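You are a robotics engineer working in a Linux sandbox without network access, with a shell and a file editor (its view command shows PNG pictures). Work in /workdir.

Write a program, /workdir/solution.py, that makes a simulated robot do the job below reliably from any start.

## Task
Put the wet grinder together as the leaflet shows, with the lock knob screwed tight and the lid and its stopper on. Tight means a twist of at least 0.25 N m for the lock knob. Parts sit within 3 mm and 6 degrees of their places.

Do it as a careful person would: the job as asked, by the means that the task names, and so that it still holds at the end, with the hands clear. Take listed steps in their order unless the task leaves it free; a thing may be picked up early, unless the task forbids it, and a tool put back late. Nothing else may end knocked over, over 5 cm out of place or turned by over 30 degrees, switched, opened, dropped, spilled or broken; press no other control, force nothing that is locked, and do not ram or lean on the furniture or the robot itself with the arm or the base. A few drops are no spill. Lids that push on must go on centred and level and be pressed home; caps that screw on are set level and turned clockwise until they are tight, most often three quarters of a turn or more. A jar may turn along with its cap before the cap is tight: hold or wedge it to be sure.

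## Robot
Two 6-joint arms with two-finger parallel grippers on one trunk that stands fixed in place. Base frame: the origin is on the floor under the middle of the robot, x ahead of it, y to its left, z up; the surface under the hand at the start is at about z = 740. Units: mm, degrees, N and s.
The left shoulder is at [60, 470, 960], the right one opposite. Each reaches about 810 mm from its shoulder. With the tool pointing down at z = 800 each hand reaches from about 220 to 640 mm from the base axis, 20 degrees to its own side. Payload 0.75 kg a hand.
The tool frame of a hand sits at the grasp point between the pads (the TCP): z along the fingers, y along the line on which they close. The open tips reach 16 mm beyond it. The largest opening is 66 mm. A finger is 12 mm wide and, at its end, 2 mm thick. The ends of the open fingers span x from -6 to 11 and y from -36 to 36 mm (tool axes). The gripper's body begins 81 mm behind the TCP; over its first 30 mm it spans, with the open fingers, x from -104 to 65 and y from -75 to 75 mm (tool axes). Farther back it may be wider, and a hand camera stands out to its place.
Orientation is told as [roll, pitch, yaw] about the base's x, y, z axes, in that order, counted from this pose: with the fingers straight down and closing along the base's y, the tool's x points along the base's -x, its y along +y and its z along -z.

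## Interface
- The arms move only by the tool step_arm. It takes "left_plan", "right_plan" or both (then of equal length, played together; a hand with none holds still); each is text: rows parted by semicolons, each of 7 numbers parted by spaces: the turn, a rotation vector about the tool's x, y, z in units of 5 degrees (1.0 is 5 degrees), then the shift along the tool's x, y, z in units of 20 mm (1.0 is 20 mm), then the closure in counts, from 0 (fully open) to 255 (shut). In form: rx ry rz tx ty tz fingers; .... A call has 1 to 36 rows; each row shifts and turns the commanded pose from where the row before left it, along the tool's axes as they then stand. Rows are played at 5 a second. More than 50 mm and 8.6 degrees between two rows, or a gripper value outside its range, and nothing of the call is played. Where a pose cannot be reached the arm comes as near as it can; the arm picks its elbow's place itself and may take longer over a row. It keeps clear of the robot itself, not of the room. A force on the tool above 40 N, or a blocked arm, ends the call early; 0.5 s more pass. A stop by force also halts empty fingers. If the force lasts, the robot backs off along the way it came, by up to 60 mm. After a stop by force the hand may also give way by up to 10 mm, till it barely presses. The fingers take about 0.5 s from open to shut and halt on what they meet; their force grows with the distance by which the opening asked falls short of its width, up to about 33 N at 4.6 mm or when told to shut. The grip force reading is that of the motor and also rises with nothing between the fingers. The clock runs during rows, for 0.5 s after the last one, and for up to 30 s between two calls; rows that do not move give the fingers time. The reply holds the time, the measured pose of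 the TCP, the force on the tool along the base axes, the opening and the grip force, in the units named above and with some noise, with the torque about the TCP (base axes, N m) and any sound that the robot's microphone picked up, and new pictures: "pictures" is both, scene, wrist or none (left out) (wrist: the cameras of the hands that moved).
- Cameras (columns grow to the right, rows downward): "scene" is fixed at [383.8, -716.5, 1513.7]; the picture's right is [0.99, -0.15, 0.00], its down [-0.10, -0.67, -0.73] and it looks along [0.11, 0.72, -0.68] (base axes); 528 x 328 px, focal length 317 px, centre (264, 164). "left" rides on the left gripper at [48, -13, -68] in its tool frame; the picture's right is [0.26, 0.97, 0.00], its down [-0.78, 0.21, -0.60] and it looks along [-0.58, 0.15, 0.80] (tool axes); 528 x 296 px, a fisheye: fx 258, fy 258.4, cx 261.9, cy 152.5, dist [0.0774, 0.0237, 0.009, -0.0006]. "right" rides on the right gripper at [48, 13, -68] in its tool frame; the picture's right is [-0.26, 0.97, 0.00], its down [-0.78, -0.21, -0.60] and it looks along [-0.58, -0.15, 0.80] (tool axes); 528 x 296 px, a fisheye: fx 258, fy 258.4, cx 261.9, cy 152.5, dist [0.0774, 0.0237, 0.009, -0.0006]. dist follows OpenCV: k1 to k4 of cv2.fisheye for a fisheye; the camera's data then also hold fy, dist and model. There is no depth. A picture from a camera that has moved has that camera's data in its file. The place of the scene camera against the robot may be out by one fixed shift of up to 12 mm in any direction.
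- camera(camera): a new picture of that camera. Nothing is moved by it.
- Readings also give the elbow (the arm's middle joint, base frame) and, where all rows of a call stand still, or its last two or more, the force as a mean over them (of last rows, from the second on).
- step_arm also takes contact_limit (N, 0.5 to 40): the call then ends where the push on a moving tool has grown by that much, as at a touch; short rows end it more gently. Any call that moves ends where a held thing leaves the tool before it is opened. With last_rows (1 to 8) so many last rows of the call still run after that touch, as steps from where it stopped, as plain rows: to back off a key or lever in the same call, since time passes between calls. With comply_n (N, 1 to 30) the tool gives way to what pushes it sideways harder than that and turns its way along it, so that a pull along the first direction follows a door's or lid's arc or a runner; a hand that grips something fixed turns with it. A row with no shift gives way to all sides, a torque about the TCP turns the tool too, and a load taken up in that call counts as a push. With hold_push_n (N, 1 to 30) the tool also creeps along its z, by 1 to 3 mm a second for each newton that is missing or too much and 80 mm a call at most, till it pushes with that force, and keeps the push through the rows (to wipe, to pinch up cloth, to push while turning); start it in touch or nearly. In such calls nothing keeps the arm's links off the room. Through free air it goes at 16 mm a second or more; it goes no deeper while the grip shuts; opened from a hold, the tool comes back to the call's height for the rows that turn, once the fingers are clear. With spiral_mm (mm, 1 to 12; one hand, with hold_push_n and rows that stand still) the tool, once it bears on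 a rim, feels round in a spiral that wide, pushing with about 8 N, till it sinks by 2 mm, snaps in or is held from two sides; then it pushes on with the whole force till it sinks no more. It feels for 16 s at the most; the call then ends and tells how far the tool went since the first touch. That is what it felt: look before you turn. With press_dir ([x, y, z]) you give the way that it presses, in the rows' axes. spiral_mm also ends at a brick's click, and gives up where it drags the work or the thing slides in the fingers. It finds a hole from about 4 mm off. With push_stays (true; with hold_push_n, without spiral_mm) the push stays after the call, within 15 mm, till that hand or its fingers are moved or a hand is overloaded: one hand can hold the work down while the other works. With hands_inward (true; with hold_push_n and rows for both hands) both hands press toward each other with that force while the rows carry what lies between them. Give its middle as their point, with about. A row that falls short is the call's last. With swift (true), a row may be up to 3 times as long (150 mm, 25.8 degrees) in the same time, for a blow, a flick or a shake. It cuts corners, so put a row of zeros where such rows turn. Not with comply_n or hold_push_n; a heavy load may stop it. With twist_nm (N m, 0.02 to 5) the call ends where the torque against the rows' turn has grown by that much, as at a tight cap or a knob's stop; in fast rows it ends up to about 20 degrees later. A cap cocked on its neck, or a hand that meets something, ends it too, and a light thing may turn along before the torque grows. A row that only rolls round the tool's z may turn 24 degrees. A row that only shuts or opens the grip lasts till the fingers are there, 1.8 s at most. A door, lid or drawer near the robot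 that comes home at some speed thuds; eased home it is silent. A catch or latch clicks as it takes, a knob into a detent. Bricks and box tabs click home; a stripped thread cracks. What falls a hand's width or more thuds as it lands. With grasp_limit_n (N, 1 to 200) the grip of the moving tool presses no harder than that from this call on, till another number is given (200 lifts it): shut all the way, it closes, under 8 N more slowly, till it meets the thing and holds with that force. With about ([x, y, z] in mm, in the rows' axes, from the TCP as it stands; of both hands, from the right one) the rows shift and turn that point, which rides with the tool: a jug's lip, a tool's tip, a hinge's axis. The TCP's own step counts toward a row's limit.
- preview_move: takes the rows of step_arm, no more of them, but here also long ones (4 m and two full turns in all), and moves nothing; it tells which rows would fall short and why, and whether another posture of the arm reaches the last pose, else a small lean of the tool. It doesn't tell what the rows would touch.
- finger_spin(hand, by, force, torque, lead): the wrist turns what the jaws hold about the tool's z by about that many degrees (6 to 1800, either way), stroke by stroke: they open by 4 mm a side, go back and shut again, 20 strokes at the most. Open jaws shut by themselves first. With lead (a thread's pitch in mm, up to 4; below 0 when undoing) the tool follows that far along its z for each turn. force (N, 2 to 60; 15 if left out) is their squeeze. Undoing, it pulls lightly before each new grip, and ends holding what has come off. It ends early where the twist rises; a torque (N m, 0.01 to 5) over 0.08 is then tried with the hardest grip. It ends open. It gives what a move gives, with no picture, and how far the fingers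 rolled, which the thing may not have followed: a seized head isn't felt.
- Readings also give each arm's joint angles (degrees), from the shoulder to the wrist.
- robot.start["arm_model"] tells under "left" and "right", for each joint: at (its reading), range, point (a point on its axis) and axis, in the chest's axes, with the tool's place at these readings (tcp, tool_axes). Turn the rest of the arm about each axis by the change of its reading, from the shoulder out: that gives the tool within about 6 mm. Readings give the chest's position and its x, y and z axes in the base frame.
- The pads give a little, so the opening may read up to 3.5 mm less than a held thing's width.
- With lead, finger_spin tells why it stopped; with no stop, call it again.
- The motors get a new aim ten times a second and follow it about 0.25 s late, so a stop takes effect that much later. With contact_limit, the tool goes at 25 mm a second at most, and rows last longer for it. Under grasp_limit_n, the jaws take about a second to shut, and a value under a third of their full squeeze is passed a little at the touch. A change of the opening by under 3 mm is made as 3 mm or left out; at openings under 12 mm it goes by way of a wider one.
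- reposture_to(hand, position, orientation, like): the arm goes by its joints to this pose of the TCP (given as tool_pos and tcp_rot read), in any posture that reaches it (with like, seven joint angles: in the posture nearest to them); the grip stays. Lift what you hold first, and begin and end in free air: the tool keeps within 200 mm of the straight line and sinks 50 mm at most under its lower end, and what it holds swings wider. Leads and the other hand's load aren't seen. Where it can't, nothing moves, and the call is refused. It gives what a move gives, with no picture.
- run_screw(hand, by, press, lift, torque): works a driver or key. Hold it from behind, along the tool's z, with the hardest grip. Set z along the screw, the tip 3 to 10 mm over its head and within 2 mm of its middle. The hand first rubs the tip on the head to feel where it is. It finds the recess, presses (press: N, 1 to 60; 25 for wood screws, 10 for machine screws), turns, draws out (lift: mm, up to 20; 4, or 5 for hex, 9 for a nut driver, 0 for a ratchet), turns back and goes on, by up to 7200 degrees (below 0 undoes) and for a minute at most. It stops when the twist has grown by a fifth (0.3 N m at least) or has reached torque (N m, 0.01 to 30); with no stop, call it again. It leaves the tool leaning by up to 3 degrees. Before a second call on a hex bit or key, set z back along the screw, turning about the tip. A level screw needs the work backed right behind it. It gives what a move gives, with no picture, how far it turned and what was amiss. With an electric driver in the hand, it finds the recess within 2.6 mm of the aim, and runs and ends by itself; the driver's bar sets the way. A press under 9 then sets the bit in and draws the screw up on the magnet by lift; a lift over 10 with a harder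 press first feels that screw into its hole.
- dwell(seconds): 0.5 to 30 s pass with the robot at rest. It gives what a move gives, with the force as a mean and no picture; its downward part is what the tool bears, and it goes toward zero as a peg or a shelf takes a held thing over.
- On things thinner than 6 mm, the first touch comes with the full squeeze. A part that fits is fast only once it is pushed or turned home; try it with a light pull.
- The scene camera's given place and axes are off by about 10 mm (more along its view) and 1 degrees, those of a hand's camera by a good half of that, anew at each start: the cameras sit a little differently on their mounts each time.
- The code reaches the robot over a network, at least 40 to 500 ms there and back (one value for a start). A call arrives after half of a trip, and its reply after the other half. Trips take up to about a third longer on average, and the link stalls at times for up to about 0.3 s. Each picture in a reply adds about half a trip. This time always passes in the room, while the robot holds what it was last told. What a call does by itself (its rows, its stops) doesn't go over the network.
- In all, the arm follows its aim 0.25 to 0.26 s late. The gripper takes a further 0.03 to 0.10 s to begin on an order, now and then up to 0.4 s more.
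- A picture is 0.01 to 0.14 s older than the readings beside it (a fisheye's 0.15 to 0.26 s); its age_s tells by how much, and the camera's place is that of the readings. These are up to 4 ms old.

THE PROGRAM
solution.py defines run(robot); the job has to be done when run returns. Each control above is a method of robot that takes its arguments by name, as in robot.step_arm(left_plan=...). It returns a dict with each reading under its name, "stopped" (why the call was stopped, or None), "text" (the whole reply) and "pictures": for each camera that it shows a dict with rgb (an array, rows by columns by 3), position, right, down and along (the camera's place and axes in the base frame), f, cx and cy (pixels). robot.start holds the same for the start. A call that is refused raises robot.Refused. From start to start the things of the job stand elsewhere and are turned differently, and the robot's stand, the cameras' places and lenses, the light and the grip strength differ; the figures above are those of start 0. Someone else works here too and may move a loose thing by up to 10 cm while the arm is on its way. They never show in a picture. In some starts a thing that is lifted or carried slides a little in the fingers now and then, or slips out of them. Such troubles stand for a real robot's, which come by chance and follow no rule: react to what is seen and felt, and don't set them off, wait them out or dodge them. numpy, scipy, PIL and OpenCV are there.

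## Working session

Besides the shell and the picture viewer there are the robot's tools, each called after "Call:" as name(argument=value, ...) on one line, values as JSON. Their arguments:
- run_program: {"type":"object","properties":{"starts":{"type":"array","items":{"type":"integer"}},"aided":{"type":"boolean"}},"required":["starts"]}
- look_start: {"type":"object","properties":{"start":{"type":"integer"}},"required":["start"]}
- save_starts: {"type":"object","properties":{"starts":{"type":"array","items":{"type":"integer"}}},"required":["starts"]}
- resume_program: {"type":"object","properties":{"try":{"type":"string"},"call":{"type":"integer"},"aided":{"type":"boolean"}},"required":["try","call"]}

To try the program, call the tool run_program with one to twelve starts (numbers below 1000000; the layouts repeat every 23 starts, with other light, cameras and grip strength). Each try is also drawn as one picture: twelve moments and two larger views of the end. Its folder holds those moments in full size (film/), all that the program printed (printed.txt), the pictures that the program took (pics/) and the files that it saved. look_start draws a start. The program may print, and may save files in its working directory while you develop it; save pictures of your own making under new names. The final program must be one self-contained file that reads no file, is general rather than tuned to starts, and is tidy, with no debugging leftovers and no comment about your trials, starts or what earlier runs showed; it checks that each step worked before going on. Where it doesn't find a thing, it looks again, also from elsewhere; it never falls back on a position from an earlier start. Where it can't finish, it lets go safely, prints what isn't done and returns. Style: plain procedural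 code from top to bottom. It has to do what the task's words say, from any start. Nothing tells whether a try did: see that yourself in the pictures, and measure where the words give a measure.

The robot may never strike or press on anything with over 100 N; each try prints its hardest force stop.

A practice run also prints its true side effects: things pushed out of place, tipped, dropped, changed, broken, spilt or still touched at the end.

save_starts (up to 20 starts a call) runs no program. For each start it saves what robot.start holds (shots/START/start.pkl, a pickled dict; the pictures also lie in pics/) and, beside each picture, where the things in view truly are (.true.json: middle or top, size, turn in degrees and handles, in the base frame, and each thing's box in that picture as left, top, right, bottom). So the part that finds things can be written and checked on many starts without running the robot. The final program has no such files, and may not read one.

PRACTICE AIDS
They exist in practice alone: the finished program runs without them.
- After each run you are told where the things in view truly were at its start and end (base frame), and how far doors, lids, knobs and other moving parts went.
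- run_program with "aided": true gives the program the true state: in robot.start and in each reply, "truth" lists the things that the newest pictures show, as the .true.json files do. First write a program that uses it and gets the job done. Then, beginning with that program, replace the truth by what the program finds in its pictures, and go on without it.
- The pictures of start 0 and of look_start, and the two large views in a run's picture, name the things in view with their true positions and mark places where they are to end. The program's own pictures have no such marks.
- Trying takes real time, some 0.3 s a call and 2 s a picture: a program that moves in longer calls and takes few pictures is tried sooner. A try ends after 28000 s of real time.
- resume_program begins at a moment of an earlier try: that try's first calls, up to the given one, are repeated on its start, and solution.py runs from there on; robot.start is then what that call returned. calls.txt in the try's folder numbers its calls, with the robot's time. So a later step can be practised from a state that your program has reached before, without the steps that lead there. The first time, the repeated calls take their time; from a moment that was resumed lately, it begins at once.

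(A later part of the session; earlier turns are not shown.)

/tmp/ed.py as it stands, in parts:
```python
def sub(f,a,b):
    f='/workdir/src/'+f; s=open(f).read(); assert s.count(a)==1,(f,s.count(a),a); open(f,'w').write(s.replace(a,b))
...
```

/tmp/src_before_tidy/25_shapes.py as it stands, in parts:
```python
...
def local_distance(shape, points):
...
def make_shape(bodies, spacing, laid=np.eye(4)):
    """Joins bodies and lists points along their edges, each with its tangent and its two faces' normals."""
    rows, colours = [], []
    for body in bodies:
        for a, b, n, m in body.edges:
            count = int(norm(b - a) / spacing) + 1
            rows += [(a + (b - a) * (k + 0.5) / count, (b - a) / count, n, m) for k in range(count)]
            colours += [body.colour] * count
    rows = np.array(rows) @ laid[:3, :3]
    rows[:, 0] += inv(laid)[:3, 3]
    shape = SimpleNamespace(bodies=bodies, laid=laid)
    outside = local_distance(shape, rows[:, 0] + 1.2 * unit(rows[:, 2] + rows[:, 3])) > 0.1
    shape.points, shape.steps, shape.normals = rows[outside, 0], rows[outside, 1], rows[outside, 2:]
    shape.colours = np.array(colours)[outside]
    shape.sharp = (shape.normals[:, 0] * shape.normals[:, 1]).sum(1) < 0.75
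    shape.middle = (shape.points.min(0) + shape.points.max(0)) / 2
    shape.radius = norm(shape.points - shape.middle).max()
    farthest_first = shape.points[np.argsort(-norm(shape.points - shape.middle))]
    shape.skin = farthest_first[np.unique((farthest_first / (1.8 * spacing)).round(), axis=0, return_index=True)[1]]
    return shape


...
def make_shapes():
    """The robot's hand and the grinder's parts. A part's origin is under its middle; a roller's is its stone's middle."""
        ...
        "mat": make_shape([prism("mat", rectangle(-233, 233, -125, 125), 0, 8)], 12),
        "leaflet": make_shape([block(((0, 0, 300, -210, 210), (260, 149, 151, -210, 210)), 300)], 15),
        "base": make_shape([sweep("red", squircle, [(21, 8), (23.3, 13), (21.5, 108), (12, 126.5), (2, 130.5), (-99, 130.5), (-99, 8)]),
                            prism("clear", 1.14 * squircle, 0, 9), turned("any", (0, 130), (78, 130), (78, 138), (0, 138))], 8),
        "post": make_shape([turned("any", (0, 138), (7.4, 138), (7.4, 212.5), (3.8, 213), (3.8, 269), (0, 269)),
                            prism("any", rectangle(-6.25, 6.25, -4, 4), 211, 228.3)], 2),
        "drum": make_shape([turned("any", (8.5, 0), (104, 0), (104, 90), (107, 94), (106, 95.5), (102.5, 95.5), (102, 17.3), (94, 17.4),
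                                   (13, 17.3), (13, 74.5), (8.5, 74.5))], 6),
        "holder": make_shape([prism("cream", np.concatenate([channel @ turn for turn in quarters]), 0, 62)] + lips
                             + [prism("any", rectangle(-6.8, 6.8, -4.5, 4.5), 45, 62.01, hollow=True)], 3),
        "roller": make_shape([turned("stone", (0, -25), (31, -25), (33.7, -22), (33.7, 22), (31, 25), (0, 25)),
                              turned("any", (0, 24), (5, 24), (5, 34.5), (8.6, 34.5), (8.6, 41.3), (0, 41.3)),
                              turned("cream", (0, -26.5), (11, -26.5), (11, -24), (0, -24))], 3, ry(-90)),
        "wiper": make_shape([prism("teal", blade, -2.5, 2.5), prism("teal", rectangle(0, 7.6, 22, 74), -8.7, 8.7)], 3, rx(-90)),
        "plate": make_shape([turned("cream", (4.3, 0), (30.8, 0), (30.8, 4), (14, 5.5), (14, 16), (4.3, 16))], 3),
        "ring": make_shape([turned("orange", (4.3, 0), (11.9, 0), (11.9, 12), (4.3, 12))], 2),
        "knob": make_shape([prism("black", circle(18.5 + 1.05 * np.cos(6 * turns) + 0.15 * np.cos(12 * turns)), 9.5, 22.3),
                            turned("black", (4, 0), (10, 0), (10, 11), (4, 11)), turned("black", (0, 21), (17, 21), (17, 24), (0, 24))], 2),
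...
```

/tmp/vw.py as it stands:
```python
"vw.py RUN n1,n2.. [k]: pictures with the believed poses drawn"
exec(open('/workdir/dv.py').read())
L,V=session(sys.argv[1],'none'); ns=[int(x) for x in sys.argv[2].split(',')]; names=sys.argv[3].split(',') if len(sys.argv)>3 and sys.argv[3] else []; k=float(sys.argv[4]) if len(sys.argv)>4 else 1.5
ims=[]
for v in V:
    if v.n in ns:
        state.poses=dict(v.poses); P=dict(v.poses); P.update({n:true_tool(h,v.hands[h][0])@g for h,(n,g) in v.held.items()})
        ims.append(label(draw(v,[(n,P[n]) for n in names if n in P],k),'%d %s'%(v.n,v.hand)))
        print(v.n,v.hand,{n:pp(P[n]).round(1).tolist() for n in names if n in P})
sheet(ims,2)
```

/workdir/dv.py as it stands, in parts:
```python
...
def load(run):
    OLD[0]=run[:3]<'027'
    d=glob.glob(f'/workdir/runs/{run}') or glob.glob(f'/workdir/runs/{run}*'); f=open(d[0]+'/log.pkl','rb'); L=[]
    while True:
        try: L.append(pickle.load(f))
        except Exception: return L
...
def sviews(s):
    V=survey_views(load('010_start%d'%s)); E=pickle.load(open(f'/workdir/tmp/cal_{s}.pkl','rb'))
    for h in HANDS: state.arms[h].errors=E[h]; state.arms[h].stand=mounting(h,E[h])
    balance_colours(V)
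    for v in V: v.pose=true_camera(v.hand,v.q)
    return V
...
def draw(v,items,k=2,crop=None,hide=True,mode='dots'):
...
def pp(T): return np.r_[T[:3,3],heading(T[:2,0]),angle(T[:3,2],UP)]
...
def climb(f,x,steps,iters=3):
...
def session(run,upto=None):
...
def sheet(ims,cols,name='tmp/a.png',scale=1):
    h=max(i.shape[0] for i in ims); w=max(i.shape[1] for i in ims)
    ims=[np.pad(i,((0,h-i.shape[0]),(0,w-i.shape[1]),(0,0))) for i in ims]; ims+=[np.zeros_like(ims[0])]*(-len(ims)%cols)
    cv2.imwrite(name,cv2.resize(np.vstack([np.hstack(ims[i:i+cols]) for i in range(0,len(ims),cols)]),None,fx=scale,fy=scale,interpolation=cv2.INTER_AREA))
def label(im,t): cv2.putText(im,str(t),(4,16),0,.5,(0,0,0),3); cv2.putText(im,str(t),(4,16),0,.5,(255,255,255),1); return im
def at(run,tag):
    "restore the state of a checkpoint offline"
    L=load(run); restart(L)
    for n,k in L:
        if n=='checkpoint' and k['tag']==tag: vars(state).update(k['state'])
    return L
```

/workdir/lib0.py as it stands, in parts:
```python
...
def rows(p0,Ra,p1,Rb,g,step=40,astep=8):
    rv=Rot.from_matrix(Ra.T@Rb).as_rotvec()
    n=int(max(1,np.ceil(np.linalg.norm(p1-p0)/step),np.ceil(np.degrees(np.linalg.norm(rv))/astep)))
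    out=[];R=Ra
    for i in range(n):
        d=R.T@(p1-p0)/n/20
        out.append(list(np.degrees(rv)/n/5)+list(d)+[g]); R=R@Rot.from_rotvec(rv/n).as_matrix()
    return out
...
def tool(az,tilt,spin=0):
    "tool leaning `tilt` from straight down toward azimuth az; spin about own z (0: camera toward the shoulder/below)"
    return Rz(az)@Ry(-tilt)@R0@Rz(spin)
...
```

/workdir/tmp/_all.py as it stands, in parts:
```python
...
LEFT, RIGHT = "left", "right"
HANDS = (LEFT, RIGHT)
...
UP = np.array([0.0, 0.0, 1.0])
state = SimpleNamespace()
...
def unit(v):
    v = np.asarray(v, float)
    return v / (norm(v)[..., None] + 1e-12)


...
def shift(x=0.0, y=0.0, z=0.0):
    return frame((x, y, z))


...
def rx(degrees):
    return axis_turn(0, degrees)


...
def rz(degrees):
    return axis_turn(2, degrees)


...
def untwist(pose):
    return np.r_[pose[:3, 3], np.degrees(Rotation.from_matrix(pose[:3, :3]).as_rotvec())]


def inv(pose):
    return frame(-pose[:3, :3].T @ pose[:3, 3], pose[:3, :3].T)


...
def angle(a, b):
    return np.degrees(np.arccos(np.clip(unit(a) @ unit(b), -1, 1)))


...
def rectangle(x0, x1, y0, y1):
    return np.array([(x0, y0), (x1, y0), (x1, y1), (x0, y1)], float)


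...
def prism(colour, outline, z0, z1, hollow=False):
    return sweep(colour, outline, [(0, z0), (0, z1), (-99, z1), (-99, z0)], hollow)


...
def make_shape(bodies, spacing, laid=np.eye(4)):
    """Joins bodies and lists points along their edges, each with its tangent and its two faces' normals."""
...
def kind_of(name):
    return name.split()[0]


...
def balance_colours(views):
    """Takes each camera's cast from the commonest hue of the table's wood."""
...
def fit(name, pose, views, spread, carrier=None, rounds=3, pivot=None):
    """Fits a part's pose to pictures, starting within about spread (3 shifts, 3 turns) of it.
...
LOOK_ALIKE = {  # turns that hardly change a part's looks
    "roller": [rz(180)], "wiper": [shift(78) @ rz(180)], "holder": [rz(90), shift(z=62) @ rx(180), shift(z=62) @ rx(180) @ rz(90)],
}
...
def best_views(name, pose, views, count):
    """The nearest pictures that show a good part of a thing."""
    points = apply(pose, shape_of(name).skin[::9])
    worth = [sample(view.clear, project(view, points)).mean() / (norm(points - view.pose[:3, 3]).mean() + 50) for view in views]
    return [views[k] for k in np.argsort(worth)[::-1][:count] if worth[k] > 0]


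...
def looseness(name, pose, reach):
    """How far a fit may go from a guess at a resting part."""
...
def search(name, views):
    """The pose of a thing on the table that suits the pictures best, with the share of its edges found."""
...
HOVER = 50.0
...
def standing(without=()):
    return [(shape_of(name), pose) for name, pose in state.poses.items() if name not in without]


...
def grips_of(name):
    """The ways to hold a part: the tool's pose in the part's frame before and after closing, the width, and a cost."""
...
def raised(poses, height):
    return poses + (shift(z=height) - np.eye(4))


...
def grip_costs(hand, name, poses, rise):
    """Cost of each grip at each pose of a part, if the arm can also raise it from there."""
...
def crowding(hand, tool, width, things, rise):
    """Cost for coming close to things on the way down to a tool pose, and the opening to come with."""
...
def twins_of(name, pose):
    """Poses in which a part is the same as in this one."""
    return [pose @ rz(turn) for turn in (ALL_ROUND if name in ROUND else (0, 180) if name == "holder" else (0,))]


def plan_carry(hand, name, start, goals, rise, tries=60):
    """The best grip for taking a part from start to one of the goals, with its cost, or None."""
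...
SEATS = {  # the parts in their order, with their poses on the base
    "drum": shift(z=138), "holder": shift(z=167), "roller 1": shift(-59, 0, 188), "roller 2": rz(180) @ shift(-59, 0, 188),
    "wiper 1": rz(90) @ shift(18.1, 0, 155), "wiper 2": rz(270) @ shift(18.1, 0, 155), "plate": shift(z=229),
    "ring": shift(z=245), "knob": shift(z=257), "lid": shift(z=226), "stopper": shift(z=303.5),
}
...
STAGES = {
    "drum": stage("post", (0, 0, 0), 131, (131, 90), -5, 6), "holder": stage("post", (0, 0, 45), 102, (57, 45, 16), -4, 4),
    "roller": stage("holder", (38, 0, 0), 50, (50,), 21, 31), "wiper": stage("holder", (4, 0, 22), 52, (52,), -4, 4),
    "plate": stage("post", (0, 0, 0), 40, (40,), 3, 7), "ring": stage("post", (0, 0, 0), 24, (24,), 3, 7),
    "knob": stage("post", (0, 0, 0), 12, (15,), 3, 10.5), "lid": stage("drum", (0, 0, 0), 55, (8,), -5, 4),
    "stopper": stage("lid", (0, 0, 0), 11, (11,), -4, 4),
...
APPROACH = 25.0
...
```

```bash
cd /workdir; export OMP_NUM_THREADS=1; sed -n 100,125p dv.py; python3 /tmp/vw.py 035_start95 695,711,721,724 ring,base 1.2; cat /tmp/t_plan.py
```

```text
        if k.get('state'): last=k['state']
        if n=='checkpoint' and (upto is None or k['tag']==upto): break
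    if last:
        import copy
        for h in HANDS:
            for f in('errors','stand','jaws','tint','mount'): setattr(state.arms[h],f,getattr(last['arms'][h],f))
    for n,k in L[1:]:
        r=k['reply']
        if 'left_tool_pos' in r: take_readings(r)
        for h,p in (r.get('pictures') or {}).items():
            if h!='scene':
                state.held=k['state']['held']; v=make_view(h,p); v.n=k['n']; v.poses=k['state']['poses']; V.append(v)
    state.held={}; state.poses=dict(last['poses']); state.table_edge=last.get('table_edge')
    return L,V
def sheet(ims,cols,name='tmp/a.png',scale=1):
    h=max(i.shape[0] for i in ims); w=max(i.shape[1] for i in ims)
    ims=[np.pad(i,((0,h-i.shape[0]),(0,w-i.shape[1]),(0,0))) for i in ims]; ims+=[np.zeros_like(ims[0])]*(-len(ims)%cols)
    cv2.imwrite(name,cv2.resize(np.vstack([np.hstack(ims[i:i+cols]) for i in range(0,len(ims),cols)]),None,fx=scale,fy=scale,interpolation=cv2.INTER_AREA))
def label(im,t): cv2.putText(im,str(t),(4,16),0,.5,(0,0,0),3); cv2.putText(im,str(t),(4,16),0,.5,(255,255,255),1); return im
def at(run,tag):
    "restore the state of a checkpoint offline"
    L=load(run); restart(L)
    for n,k in L:
        if n=='checkpoint' and k['tag']==tag: vars(state).update(k['state'])
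    return L
695 right {'ring': [321.1, -32.7, 789.9, 60.5, 0.1], 'base': [457.2, 156.0, 739.7, 89.0, 0.3]}
711 left {'ring': [321.4, -31.5, 740.0, 60.0, 0.0], 'base': [457.2, 156.0, 739.7, 89.0, 0.3]}
721 right {'base': [457.2, 156.0, 739.7, 89.0, 0.3]}
724 right {'base': [457.2, 156.0, 739.7, 89.0, 0.3]}
exec(open('/workdir/dv.py').read())
def desc(h,T): return 'lean %.0f q %s'%(angle(T[:3,2],-UP),joints_for(h,T).round().astype(int))
names=sys.argv[1].split(',')
for s in map(int,sys.argv[2:]):
    if glob.glob('runs/012_start%d'%s): session('012_start%d'%s)
    else: sviews(s)
    state.poses,state.table_edge=pickle.load(open(f'tmp/poses_{s}.pkl','rb')); P=state.poses; note('board',P['board'])
    st=plan_drag(); B=P['base']; d0=norm((B[:3,3]-SHOULDER[LEFT])[:2]); note('base',frame(st)@B); B=P['base']
    print('S',s,'d %.0f->%.0f'%(d0,norm((B[:3,3]-SHOULDER[LEFT])[:2])),end=' ')
    t0=time.time()
    for n in ('drum','holder','roller 1','roller 2','wiper 1','wiper 2','plate','ring','knob','lid','stopper'):
        clear,low=STAGES[kind_of(n)].clear,STAGES[kind_of(n)].low; low=max(low,0); goals,rise=raised(np.array(twins_of(n,B@SEATS[n])),low),clear+APPROACH-low
        if kind_of(n) in names or names==['all']:
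            if n in('drum','lid'): p=plan_carry(LEFT,n,P[n],goals,rise); t=p and '%.0f'%p.cost
            elif kind_of(n)=='roller':
                q=plan_transfer(n,goals,rise); t=q and '%s%.0f%s'%('h' if q.take else '',q.total,'' if q.take else '@%d,%d'%tuple(q.give.goal[:2,3]))
            elif kind_of(n)=='wiper':
                p=plan_handover(n,goals,rise); t=p and '%.0f'%p.total
                if 0: t+='\n      at %s give %s %s take %s %s seat %s\n'%(pp(p.place).round(),p.give.grip.tool[:3,3].round(),desc(RIGHT,p.place@p.give.grip.tool),p.take.grip.tool[:3,3].round(),desc(LEFT,p.place@p.twin@p.take.grip.tool),desc(LEFT,p.take.goal@p.take.grip.tool))
            else:
                p=plan_carry(LEFT,n,P[n],goals,rise); t=p and 'L%.0f'%p.cost
                if not p or p.cost>8: q=plan_transfer(n,goals,rise); t=(t or '')+(q and '/%s%.0f%s'%('h' if q.take else '',q.total,'' if q.take else '@%d,%d'%tuple(q.give.goal[:2,3])) or '/NONE')
            print(' ',n[:3],t or 'NONE',end='')
        P[n]=B@SEATS[n]
    print(' %.0fs'%(time.time()-t0))
```

View /workdir/tmp/a.png

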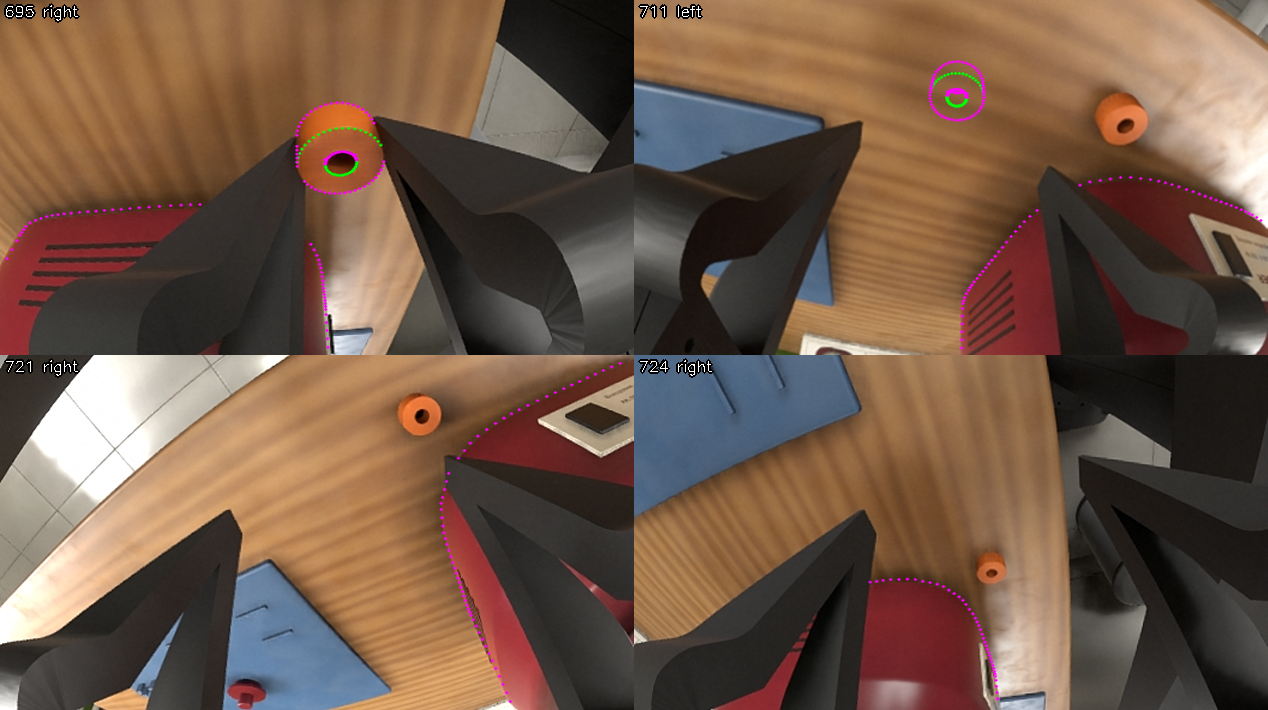

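```bash
cd /workdir; export OMP_NUM_THREADS=1; cat > /tmp/t3.py <<'EOF'
exec(open('/workdir/dv.py').read())
at('035_start95','trouble 727')
name='ring'; state.poses[name]=shift(309,50,740)
low = max(STAGES[kind_of(name)].low, 0)
goals = raised(np.array(twins_of(name, state.poses["base"] @ SEATS[name])), low)
rise = STAGES[kind_of(name)].clear + APPROACH - low
things=standing([name]); G=grips_of(name)
for h in HANDS:
    c=grip_costs(h,name,[state.poses[name]],HOVER)[0]
    o=np.argsort(c); ok=[]
    t=time.time()
    for r,g in enumerate(o):
        if np.isfinite(c[g]):
            k=crowding(h,state.poses[name]@G[g].tool,G[g].width,things,HOVER)
            if np.isfinite(k[0]): ok.append((r,round(c[g],1),round(k[0],1),round(angle(G[g].tool[:3,2],-UP))))
    print(h,np.isfinite(c).sum(),len(G),ok[:12],len(ok),time.time()-t)
print(plan_carry(LEFT,name,state.poses[name],goals,rise,1000))
EOF
python3 /tmp/t3.py
```

```text
left 150 198 [(83, np.float64(1.8), np.float64(2.9), 30), (87, np.float64(1.8), np.float64(0.1), 30), (90, np.float64(1.9), np.float64(1.9), 30), (97, np.float64(2.1), np.float64(2.9), 30), (98, np.float64(2.1), np.float64(0.0), 30), (104, np.float64(2.2), np.float64(1.9), 30), (121, np.float64(3.0), np.float64(0.1), 30), (126, np.float64(3.5), np.float64(0.0), 40)] 8 0.2904224395751953
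right 99 198 [(42, np.float64(1.5), np.float64(0.0), 30), (45, np.float64(1.6), np.float64(1.9), 30), (47, np.float64(1.6), np.float64(0.1), 30), (51, np.float64(1.6), np.float64(2.9), 30), (53, np.float64(1.6), np.float64(0.1), 30), (62, np.float64(1.9), np.float64(4.1), 30), (69, np.float64(2.5), np.float64(2.9), 30), (70, np.float64(2.6), np.float64(1.9), 30), (82, np.float64(3.2), np.float64(2.6), 40), (86, np.float64(4.1), np.float64(0.0), 40), (91, np.float64(4.4), np.float64(1.3), 40), (92, np.float64(5.5), np.float64(1.3), 50)] 13 0.15881061553955078
namespace(cost=np.float64(3.0067776691498787), grip=namespace(tool=array([[-0.66, -0.64,  0.38, -2.81],
       [-0.56,  0.77,  0.32, -2.36],
       [-0.5 ,  0.  , -0.87, 19.76],
       [ 0.  ,  0.  ,  0.  ,  1.  ]]), closed=array([[-0.66, -0.64,  0.38, -2.81],
       [-0.56,  0.77,  0.32, -2.36],
       [-0.5 ,  0.  , -0.87, 19.76],
       [ 0.  ,  0.  ,  0.  ,  1.  ]]), width=23.8, cost=1.0, up=array([-0.5 ,  0.  , -0.87])), goal=array([[  0.33,   0.95,   0.  , 458.26],
       [ -0.95,   0.33,  -0.  , 155.98],
       [ -0.  ,  -0.  ,   1.  , 987.74],
       [  0.  ,   0.  ,   0.  ,   1.  ]]), opening=47.8, release=47.8)
```

```bash
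cd /workdir; grep -l "" runs/0[23]*/printed.txt | while read f; do grep -H -i "slipped\|not where it was\|not found\|no way to" $f | cut -c1-120 | sed 's/runs.//; s/.printed.txt//' | uniq | head -4; done | tail -70
```

```text
020_start0:TROUBLE the plate is not where it was
026_start3:Trouble: the holder slipped out of the left hand.
026_start4:Trouble: the holder is not where it was.
026_start4:Trouble: the knob is not where it was.
027_start28:Trouble: the roller 2 slipped out of the right hand.
027_start28:Trouble: the wiper 1 is not where it was.
027_start30:Trouble: the knob was not found.
027_start30:Trouble: no way to fetch the knob.
027_start31:Trouble: the plate is not where it was.
027_start31:Trouble: the knob is not where it was.
027_start32:Trouble: the holder is not where it was.
030_start22:Trouble: the stopper is not where it was.
030_start36:Trouble: the roller 1 slipped out of the right hand.
030_start36:Trouble: no way to fetch the roller 1.
030_start38:Trouble: the drum slipped out of the left hand.
030_start44:Trouble: the knob is not where it was.
031_start35:Trouble: the ring is not where it was.
031_start37:Trouble: the drum slipped out of the left hand.
031_start40:Trouble: the roller 2 slipped out of the right hand.
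031_start40:Trouble: the knob slipped out of the right hand.
031_start41:Trouble: the ring is not where it was.
031_start42:Trouble: the drum slipped out of the left hand.
031_start42:Trouble: the knob is not where it was.
033_start35:Trouble: the ring is not where it was.
034_start48:Trouble: the roller 1 is not where it was.
034_start48:Trouble: the roller 2 is not where it was.
034_start52:Trouble: the roller 1 is not where it was.
034_start54:Trouble: the roller 1 is not where it was.
034_start54:Trouble: the roller 2 is not where it was.
034_start54:Trouble: the plate is not where it was.
034_start62:Trouble: the roller 1 is not where it was.
034_start62:Trouble: the roller 2 is not where it was.
034_start62:Trouble: no way to fetch the roller 2.
034_start62:Trouble: the roller 2 is not where it was.
034_start64:Trouble: the roller 1 is not where it was.
034_start64:Trouble: the roller 2 is not where it was.
034_start64:Trouble: the knob is not where it was.
035_start95:Trouble: the ring is not where it was.
035_start95:Trouble: no way to fetch the ring.
035_start96:Trouble: the holder slipped out of the right hand.
035_start96:Trouble: the holder is not where it was.
035_start97:Trouble: the holder slipped out of the right hand.
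```

```bash
cd /workdir; export OMP_NUM_THREADS=1; cat > /tmp/t4.py <<'EOF'
exec(open('/workdir/dv.py').read())
L,V=session('035_start96','none')
def holder(b=14,f=2.5,top=45,r=31.5):
    channel = np.array([(16.3, -16.3), (16.3, -14.2), (31.5, -14.2), (31.5, -8.2), (27.5, -8.2), (27.5, -12.1), (16.3, -12.1),
                        (16.3, 12.1), (27.5, 12.1), (27.5, 8.2), (31.5, 8.2), (31.5, 14.2), (16.3, 14.2)])
    quarters = [rz(-90 * k)[:2, :2] for k in range(4)]
    lips = [prism("cream", rectangle(27.5, 31.5, *ys) @ turn, 0, 58.7) for turn in quarters for ys in ((-12, -6), (6, 12))]
    cross = np.array([(14.2,-14.2),(r,-14.2),(r,14.2)])
    return make_shape([prism("cream", np.concatenate([channel @ turn for turn in quarters]), f, 62), prism("cream", np.concatenate([cross @ turn for turn in quarters]), 0, f)] + lips
                             + [prism("any", rectangle(-6.8, 6.8, -4.5, 4.5), 45, 62.01, hollow=True),prism("any", rectangle(-b,b,-b,b), -0.01, top, hollow=True)], 3)
vs=[v for v in V if v.n in (262,265,268,274,277,280,489,491)]
state.poses=dict(vs[2].poses); state.poses.pop('holder',0)
P=shift(287.2,47,802)@rz(74.4)@rx(180)
state.shapes['holder']=holder()
P,s=fit('holder',P,vs,(2,2,1,1,1,3)); print(pp(P),s)
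ims=[label(draw(v,[('holder',fit('holder',P,[v],(2,2,2,1,1,1))[0])],4,crop=420),v.n) for v in vs]
sheet(ims,3)
def f(x):
    state.shapes['holder']=holder(*x); return np.mean([fit('holder',P,[v],(1.5,1.5,1.5,.5,.5,1),rounds=2)[1] for v in vs[3:]])
climb(f,(14,2.5,45,31.5),(1,2,3,1),3)
EOF
python3 /tmp/t4.py
```

```text
[287.36  47.02 801.95  74.2  179.79] 0.3987242780362972
start 0.5077428654972499
0 0.5213 [14.   8.5 48.  31.5]
1 0.5227 [14.   9.5 49.5 31.5]
2 0.5231 [14.   9.  49.5 31.5]
```

View /workdir/tmp/a.png

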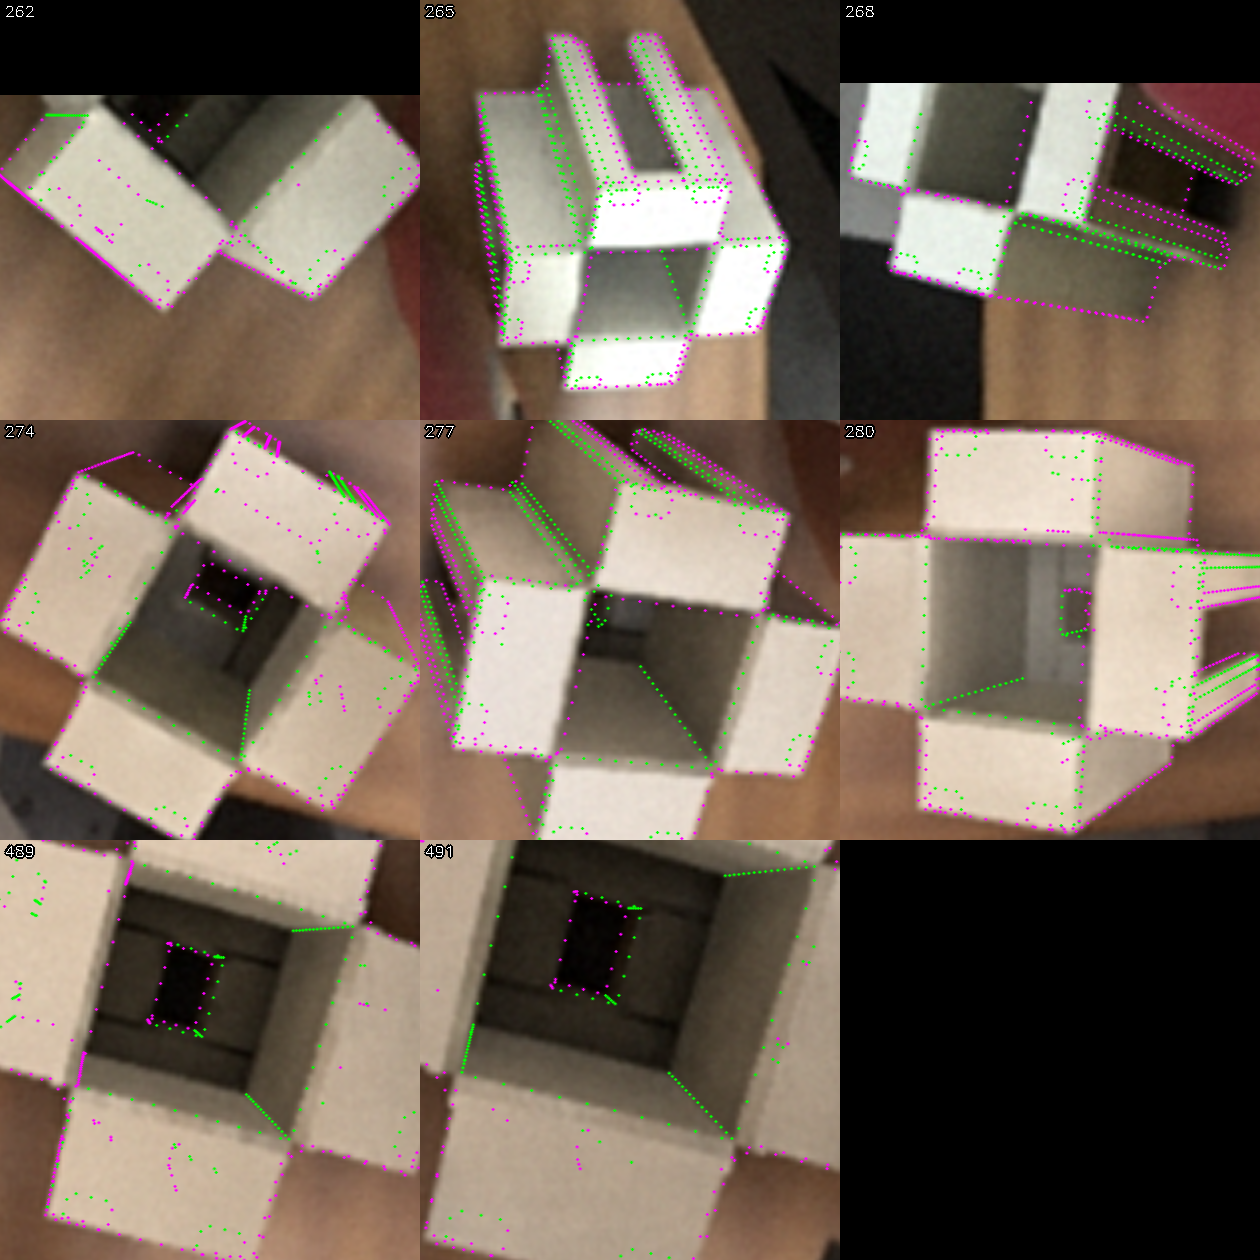

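```bash
cd /workdir; export OMP_NUM_THREADS=1; cat > /tmp/e2.py <<'EOF'
import sys; sys.path.insert(0,'/tmp')
from ed import *
sub('25_shapes.py','''    lips = [prism("cream", rectangle(27.5, 31.5, *ys) @ turn, 0, 58.7) for turn in quarters for ys in ((-12, -6), (6, 12))]
''','''    cross = np.array([(14.2, -14.2), (31.5, -14.2), (31.5, 14.2)])
    holder = [prism("cream", np.concatenate([side @ turn for turn in quarters]), *zs) for side, zs in ((cross, (0, 9.5)), (channel, (9.5, 62)))]
    holder += [prism("cream", rectangle(27.5, 31.5, *ys) @ turn, 9.5, 58.7) for turn in quarters for ys in ((-12, -6), (6, 12))]
    holder += [prism("any", rectangle(-6.8, 6.8, -4.5, 4.5), 45, 62.01, hollow=True), prism("any", rectangle(-14, 14, -14, 14), -0.01, 45, hollow=True)]
''')
sub('25_shapes.py','''make_shape([prism("cream", np.concatenate([channel @ turn for turn in quarters]), 0, 62)] + lips
                             + [prism("any", rectangle(-6.8, 6.8, -4.5, 4.5), 45, 62.01, hollow=True)], 3),''','make_shape(holder, 3),')
EOF
python3 /tmp/e2.py; cat > /tmp/t5.py <<'EOF'
exec(open('/workdir/dv.py').read())
L,V=session('035_start96','none')
vs=[v for v in V if v.n in (211,214,217)]
P=[v for v in V if v.n==221][0].poses['holder']; state.poses=dict(vs[2].poses); state.poses.pop('holder',0)
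for tw in [np.eye(4)]+LOOK_ALIKE['holder']:
    print([round(fit('holder',P@tw,[v],looseness('holder',P,1.5),rounds=2)[1],2) for v in V if v.n in (211,214,217,221,223)], fit('holder',P@tw,vs,looseness('holder',P,1.5),rounds=2)[1])
print(pp(search('holder',vs)[0]),pp(P))
ims=[label(draw(v,[('holder',P@LOOK_ALIKE['holder'][1])],3,crop=420),v.n) for v in V if v.n in (211,214,217,221,223)]
sheet(ims,3)
EOF
python3 /tmp/t5.py; grep -n -A8 "slipped" runs/035_start97/printed.txt | cut -c1-150
```

```text
[0.46, 0.42, 0.42, 0.39, 0.22] 0.4297361210297072
[0.46, 0.43, 0.41, 0.39, 0.22] 0.42971373397198487
[0.49, 0.49, 0.46, 0.44, 0.36] 0.4702988429644034
[0.49, 0.49, 0.46, 0.44, 0.35] 0.4714316264417099
[ 590.8  -169.27  779.59  146.1    89.97] [ 625.33 -117.75  779.75   88.54   90.37]
63:Trouble: the holder slipped out of the right hand.
64-== trouble 273: call 273 t 367 cpu 38 wall 638
65-   [287] fit board in find_again by rrr: 0.20 d [-0.5 -0.7 -0.3  0.  -0.1 -0. ]
66-   [287] fit plate in find_again by rrr: 0.60 d [-0.2  0.4 -0.2  0.  -0.   0. ]
67-   [287] search holder [ 628.5 -159.9  746.6  113.6   12.2] 0.49
68-   [291] fit holder in confirm by r: 0.45 d [-0.5  0.   0.8 -0.  -0.2  0. ]
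69-   [293] fit holder in confirm by r: 0.43 d [ 0.1  0.1 -0.3  0.1 -0.  -0. ]
70-   [299] close_on right holder opening 28.2
71-   [301] fit holder in fitted by r: 0.44 d [-0.5 -0.6  0.3  1.  -0.1  0.1]
```

View /workdir/tmp/a.png

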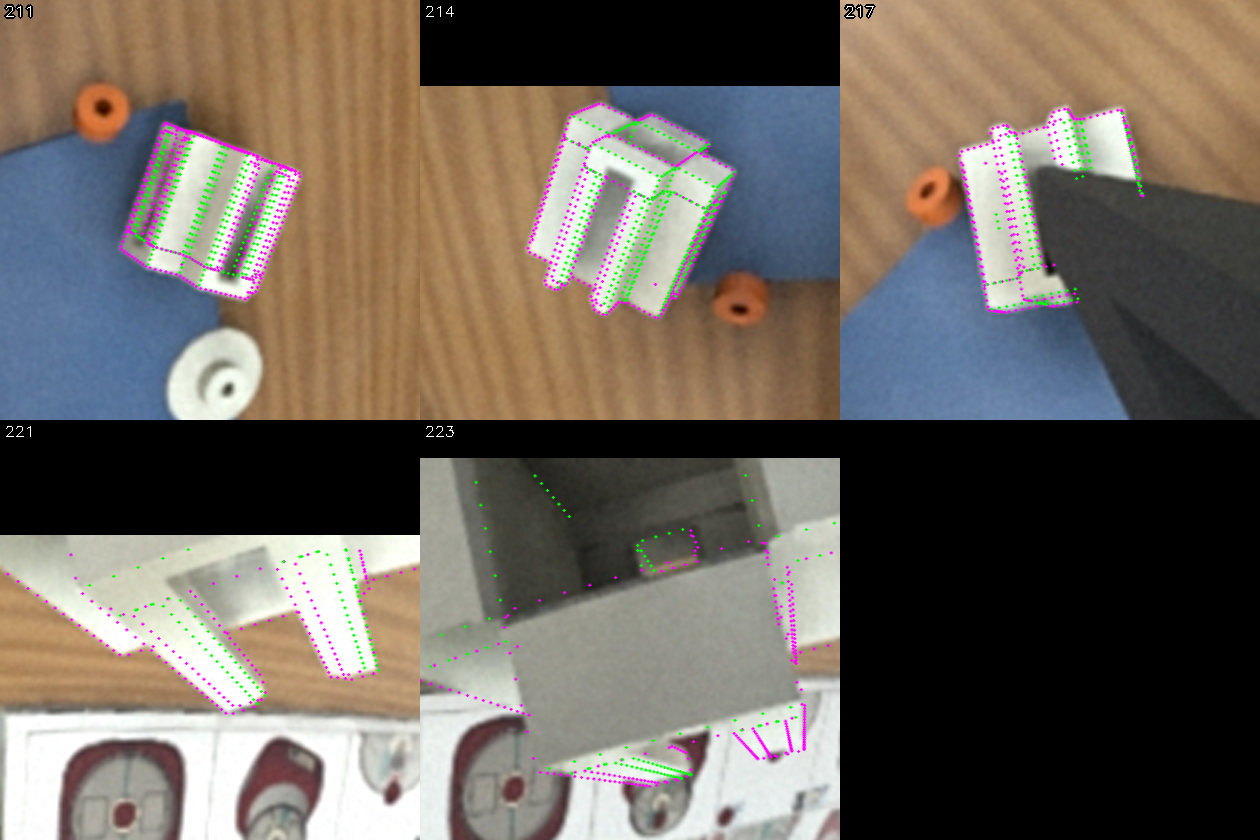

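```bash
cd /workdir; export OMP_NUM_THREADS=1; cat > /tmp/cnt.py <<'EOF'
exec(open('/workdir/dv.py').read())
print({k:len(s.points) for k,s in make_shapes().items()})
EOF
python3 /tmp/cnt.py; cat > /tmp/e3.py <<'EOF'
import sys; sys.path.insert(0,'/tmp')
from ed import *
sub('25_shapes.py','''    outside = local_distance(shape, rows[:, 0] + 1.2 * unit(rows[:, 2] + rows[:, 3])) > 0.1
    shape.points, shape.steps, shape.normals = rows[outside, 0], rows[outside, 1], rows[outside, 2:]
    shape.colours = np.array(colours)[outside]
''','''    points, _, n, m = rows.transpose(1, 0, 2)
    before, after = (local_distance(shape, points + 0.9 * side * (n - m)) for side in (-1, 1))
    seam = (np.minimum(before, after) < -0.3) & (np.maximum(before, after) > 0.3) & ((n * m).sum(1) < 0.1)
    shown = (local_distance(shape, points + 1.2 * unit(n + m)) > 0.1) & ~seam
    shape.points, shape.steps, shape.normals = rows[shown, 0], rows[shown, 1], rows[shown, 2:]
    shape.colours = np.array(colours)[shown]
''')
EOF
python3 /tmp/e3.py; python3 /tmp/cnt.py; python3 /tmp/t5.py; cat /tmp/t_find.py
```

```text
{'finger': 632, 'jaws': 696, 'palm': 645, 'forearm': 220, 'board': 208, 'racks': 144, 'mat': 244, 'leaflet': 240, 'base': 1896, 'post': 3242, 'drum': 5472, 'holder': 2070, 'roller': 1920, 'wiper': 282, 'plate': 1872, 'ring': 1248, 'knob': 1464, 'lid': 2544, 'stopper': 1248}
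{'finger': 632, 'jaws': 696, 'palm': 645, 'forearm': 220, 'board': 208, 'racks': 144, 'mat': 244, 'leaflet': 240, 'base': 1896, 'post': 3232, 'drum': 5472, 'holder': 1472, 'roller': 1920, 'wiper': 274, 'plate': 1872, 'ring': 1248, 'knob': 1446, 'lid': 2544, 'stopper': 1248}
[0.57, 0.48, 0.49, 0.56, 0.25] 0.5129711820248398
[0.57, 0.49, 0.49, 0.56, 0.25] 0.5136026892232063
[0.61, 0.59, 0.54, 0.61, 0.45] 0.5722586628096347
[0.61, 0.59, 0.54, 0.61, 0.44] 0.572656073683405
[ 591.03 -169.33  779.27  146.23   89.83] [ 625.33 -117.75  779.75   88.54   90.37]
exec(open('/workdir/dv.py').read())
TN={'base':'grinder base','drum':'grinder drum','holder':'roller holder','roller':'stone roller','wiper':'batter wiper','plate':'pressure plate','ring':'buffer ring','lid':'grinder lid','stopper':'lid stopper','knob':'lock knob'}
for s in map(int,sys.argv[1:]):
    if glob.glob('runs/012_start%d'%s): V=session('012_start%d'%s)[1][:26]; balance_colours(V); state.poses={}
    else: V=sviews(s)
    T=truth(s); t0=time.time(); o=[]; state.table_edge=table_edge(V)
    for n in THINGS:
        P,q=search(n,V); note(n,turn_to_vents(P,V) if n=='base' else P)
        c=apply(P,shape_of(n).middle); e=''
        tt=T.get(TN.get(kind_of(n)))
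        if tt:
            t=min(tt,key=lambda t:norm(np.array(t['centre'])[:2]-c[:2])); d=norm((c-t['centre'])[:2])
            dy=wrap(heading(P[:2,0])-t['yaw']+(180 if kind_of(n)=='roller' else 0),{'base':90,'holder':180,'roller':360,'wiper':360,'knob':60,'board':90}.get(kind_of(n),1))
            dt=angle(P[:3,2],UP)-t['tilt']*(kind_of(n)!='roller')
            e='%.0f/%.0f/%.0f!'%(d,dy,dt) if d>14 or abs(dy)>3 or abs(dt)>3 else ''
        if e or q<SIGNS[kind_of(n)][4] or n=='base': o.append('%s %.2f %s'%(n[:3],q,e))
    print(s,'%.0fs'%(time.time()-t0),state.table_edge,'|'.join(o),flush=True)
    pickle.dump((state.poses,state.table_edge),open(f'tmp/poses_{s}.pkl','wb'))
```

```bash
cd /workdir; export OMP_NUM_THREADS=1; cat > /tmp/t6.py <<'EOF'
exec(open('/workdir/dv.py').read())
for s in map(int,sys.argv[1:]):
    if glob.glob('runs/012_start%d'%s): V=session('012_start%d'%s)[1][:26]; balance_colours(V); state.poses={}
    else: V=sviews(s)
    state.poses,state.table_edge=pickle.load(open(f'tmp/poses_{s}.pkl','rb')); old=state.poses.pop('holder')
    t=time.time(); P,q=search('holder',V); bv=best_views('holder',P,V,9)
    alt=[fit('holder',P@tw,bv,looseness('holder',P,1.5),rounds=2)[1] for tw in [np.eye(4)]+LOOK_ALIKE['holder']]
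    print(s,'%.2f'%q,np.array(alt),'d',untwist(P@inv(old))[3:].round(),(P-old)[:3,3].round(1),'%.0fs'%(time.time()-t),flush=True)
EOF
(python3 /tmp/t6.py 0 1 2 3 4 5 6 7 8 9 10 > /tmp/o1 2>&1 &  python3 /tmp/t6.py 11 12 13 14 15 16 17 18 19 20 21 > /tmp/o2 2>&1; wait); cat /tmp/o1 /tmp/o2
```

```text
0 0.55 [0.55 0.54 0.51 0.51] d [ 0. -0.  0.] [ 0.2 -0.  -0.1] 6s
1 0.47 [0.47 0.46 0.45 0.45] d [0. 0. 0.] [ 0.1  0.2 -0.1] 10s
2 0.50 [0.5  0.49 0.47 0.47] d [ 0. -0.  0.] [ 0.3  0.1 -0.3] 9s
3 0.48 [0.48 0.47 0.47 0.47] d [0. 0. 0.] [ 0.3  0.1 -0.2] 5s
4 0.53 [0.53 0.52 0.49 0.49] d [ 0. -0. -0.] [ 0.2  0.2 -0.2] 5s
5 0.50 [0.5  0.48 0.47 0.47] d [ 0. -0. -0.] [ 0.2  0.1 -0.1] 6s
6 0.46 [0.46 0.44 0.41 0.41] d [ 0. -0. -0.] [ 0.2  0.1 -0.2] 6s
7 0.53 [0.53 0.52 0.51 0.51] d [ 0. -0.  0.] [ 0.2  0.2 -0.2] 9s
8 0.49 [0.49 0.47 0.46 0.46] d [0. 0. 0.] [ 0.1  0.1 -0.2] 5s
9 0.51 [0.51 0.49 0.47 0.47] d [0. 0. 0.] [ 0.2  0.1 -0.2] 5s
10 0.44 [0.44 0.43 0.44 0.44] d [-0. -0. -0.] [ 0.2 -0.  -0.1] 7s
11 0.49 [0.49 0.47 0.45 0.45] d [ 0. -0. -0.] [ 0.1  0.1 -0.1] 7s
12 0.52 [0.52 0.51 0.49 0.49] d [-0.  0. -0.] [-0.   0.1 -0. ] 10s
13 0.50 [0.5  0.49 0.46 0.46] d [0. 0. 0.] [-0.1  0.1  0. ] 10s
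14 0.50 [0.5  0.49 0.47 0.47] d [0. 0. 0.] [-0.1  0.1 -0.1] 10s
15 0.53 [0.53 0.52 0.5  0.5 ] d [0. 0. 0.] [-0.1  0.2 -0.1] 8s
16 0.48 [0.48 0.46 0.44 0.44] d [ 0. -0.  0.] [ 0.1  0.1 -0.1] 11s
17 0.50 [0.5  0.49 0.46 0.46] d [ 0. -0.  0.] [ 0.4  0.2 -0.3] 10s
18 0.52 [0.51 0.49 0.47 0.47] d [-0.  0.  0.] [ 0.1  0.1 -0.2] 12s
19 0.48 [0.48 0.47 0.44 0.44] d [0. 0. 0.] [-0.1  0.1 -0.1] 6s
20 0.48 [0.48 0.47 0.45 0.45] d [0. 0. 0.] [-0.2  0.1  0.1] 6s
21 0.48 [0.48 0.47 0.47 0.47] d [ 0. -0.  0.] [ 0.2  0.1 -0.1] 6s
```

```bash
cd /workdir; export OMP_NUM_THREADS=1; cat > /tmp/t7.py <<'EOF'
exec(open('/workdir/dv.py').read())
for run in ['026_start3','027_start28','030_start36','030_start38','031_start37','031_start40','031_start42','035_start96','035_start97']:
    L=load(run); closed={}; prev={}
    for n,k in L[1:]:
        r=k['reply']
        if 'left_tool_pos' not in r: continue
        for h in HANDS:
            if k['args'].get('grasp_limit_n') and h+'_plan' in k['args']: closed[h]=(r['t'],np.array(r[h+'_tool_pos']))
            if r.get('stopped') and 'left the tool' in r['stopped'] and h+' hand' in r['stopped']:
                print(run,k['n'],h,'dt %.1f'%(r['t']-closed[h][0]),'from',closed[h][1].round(),'at',np.array(r[h+'_tool_pos']).round(),r['stopped'][:20])
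        prev=r
EOF
python3 /tmp/t7.py
```

```text
026_start3 218 left dt 3.9 from [317. -30. 803.] at [316. -30. 850.] stopped in row 6 (le
027_start28 351 right dt 3.5 from [421. -93. 814.] at [424. -90. 871.] stopped in row 6 (ri
030_start36 286 right dt 4.0 from [ 412. -242.  813.] at [ 416. -241.  869.] stopped in row 6 (ri
030_start36 453 right dt 3.0 from [ 383. -306.  812.] at [ 385. -305.  838.] stopped in row 3 (ri
030_start38 93 left dt 4.2 from [367. 508. 807.] at [378. 512. 870.] stopped in row 7 (le
031_start37 90 left dt 3.7 from [384. 459. 808.] at [396. 457. 863.] stopped in row 6 (le
031_start40 375 right dt 3.7 from [425. -98. 814.] at [427. -96. 867.] stopped in row 5 (ri
031_start40 790 right dt 8.0 from [ 519. -359.  774.] at [ 459. -262.  816.] stopped in row 6 (ri
031_start42 89 left dt 4.4 from [372. 416. 803.] at [389. 415. 874.] stopped in row 7 (le
035_start96 203 right dt 8.2 from [ 680. -171.  797.] at [ 539. -105.  937.] stopped in row 6 (ri
035_start97 273 right dt 7.5 from [ 648. -190.  802.] at [ 585. -140.  874.] stopped in row 5 (ri
```

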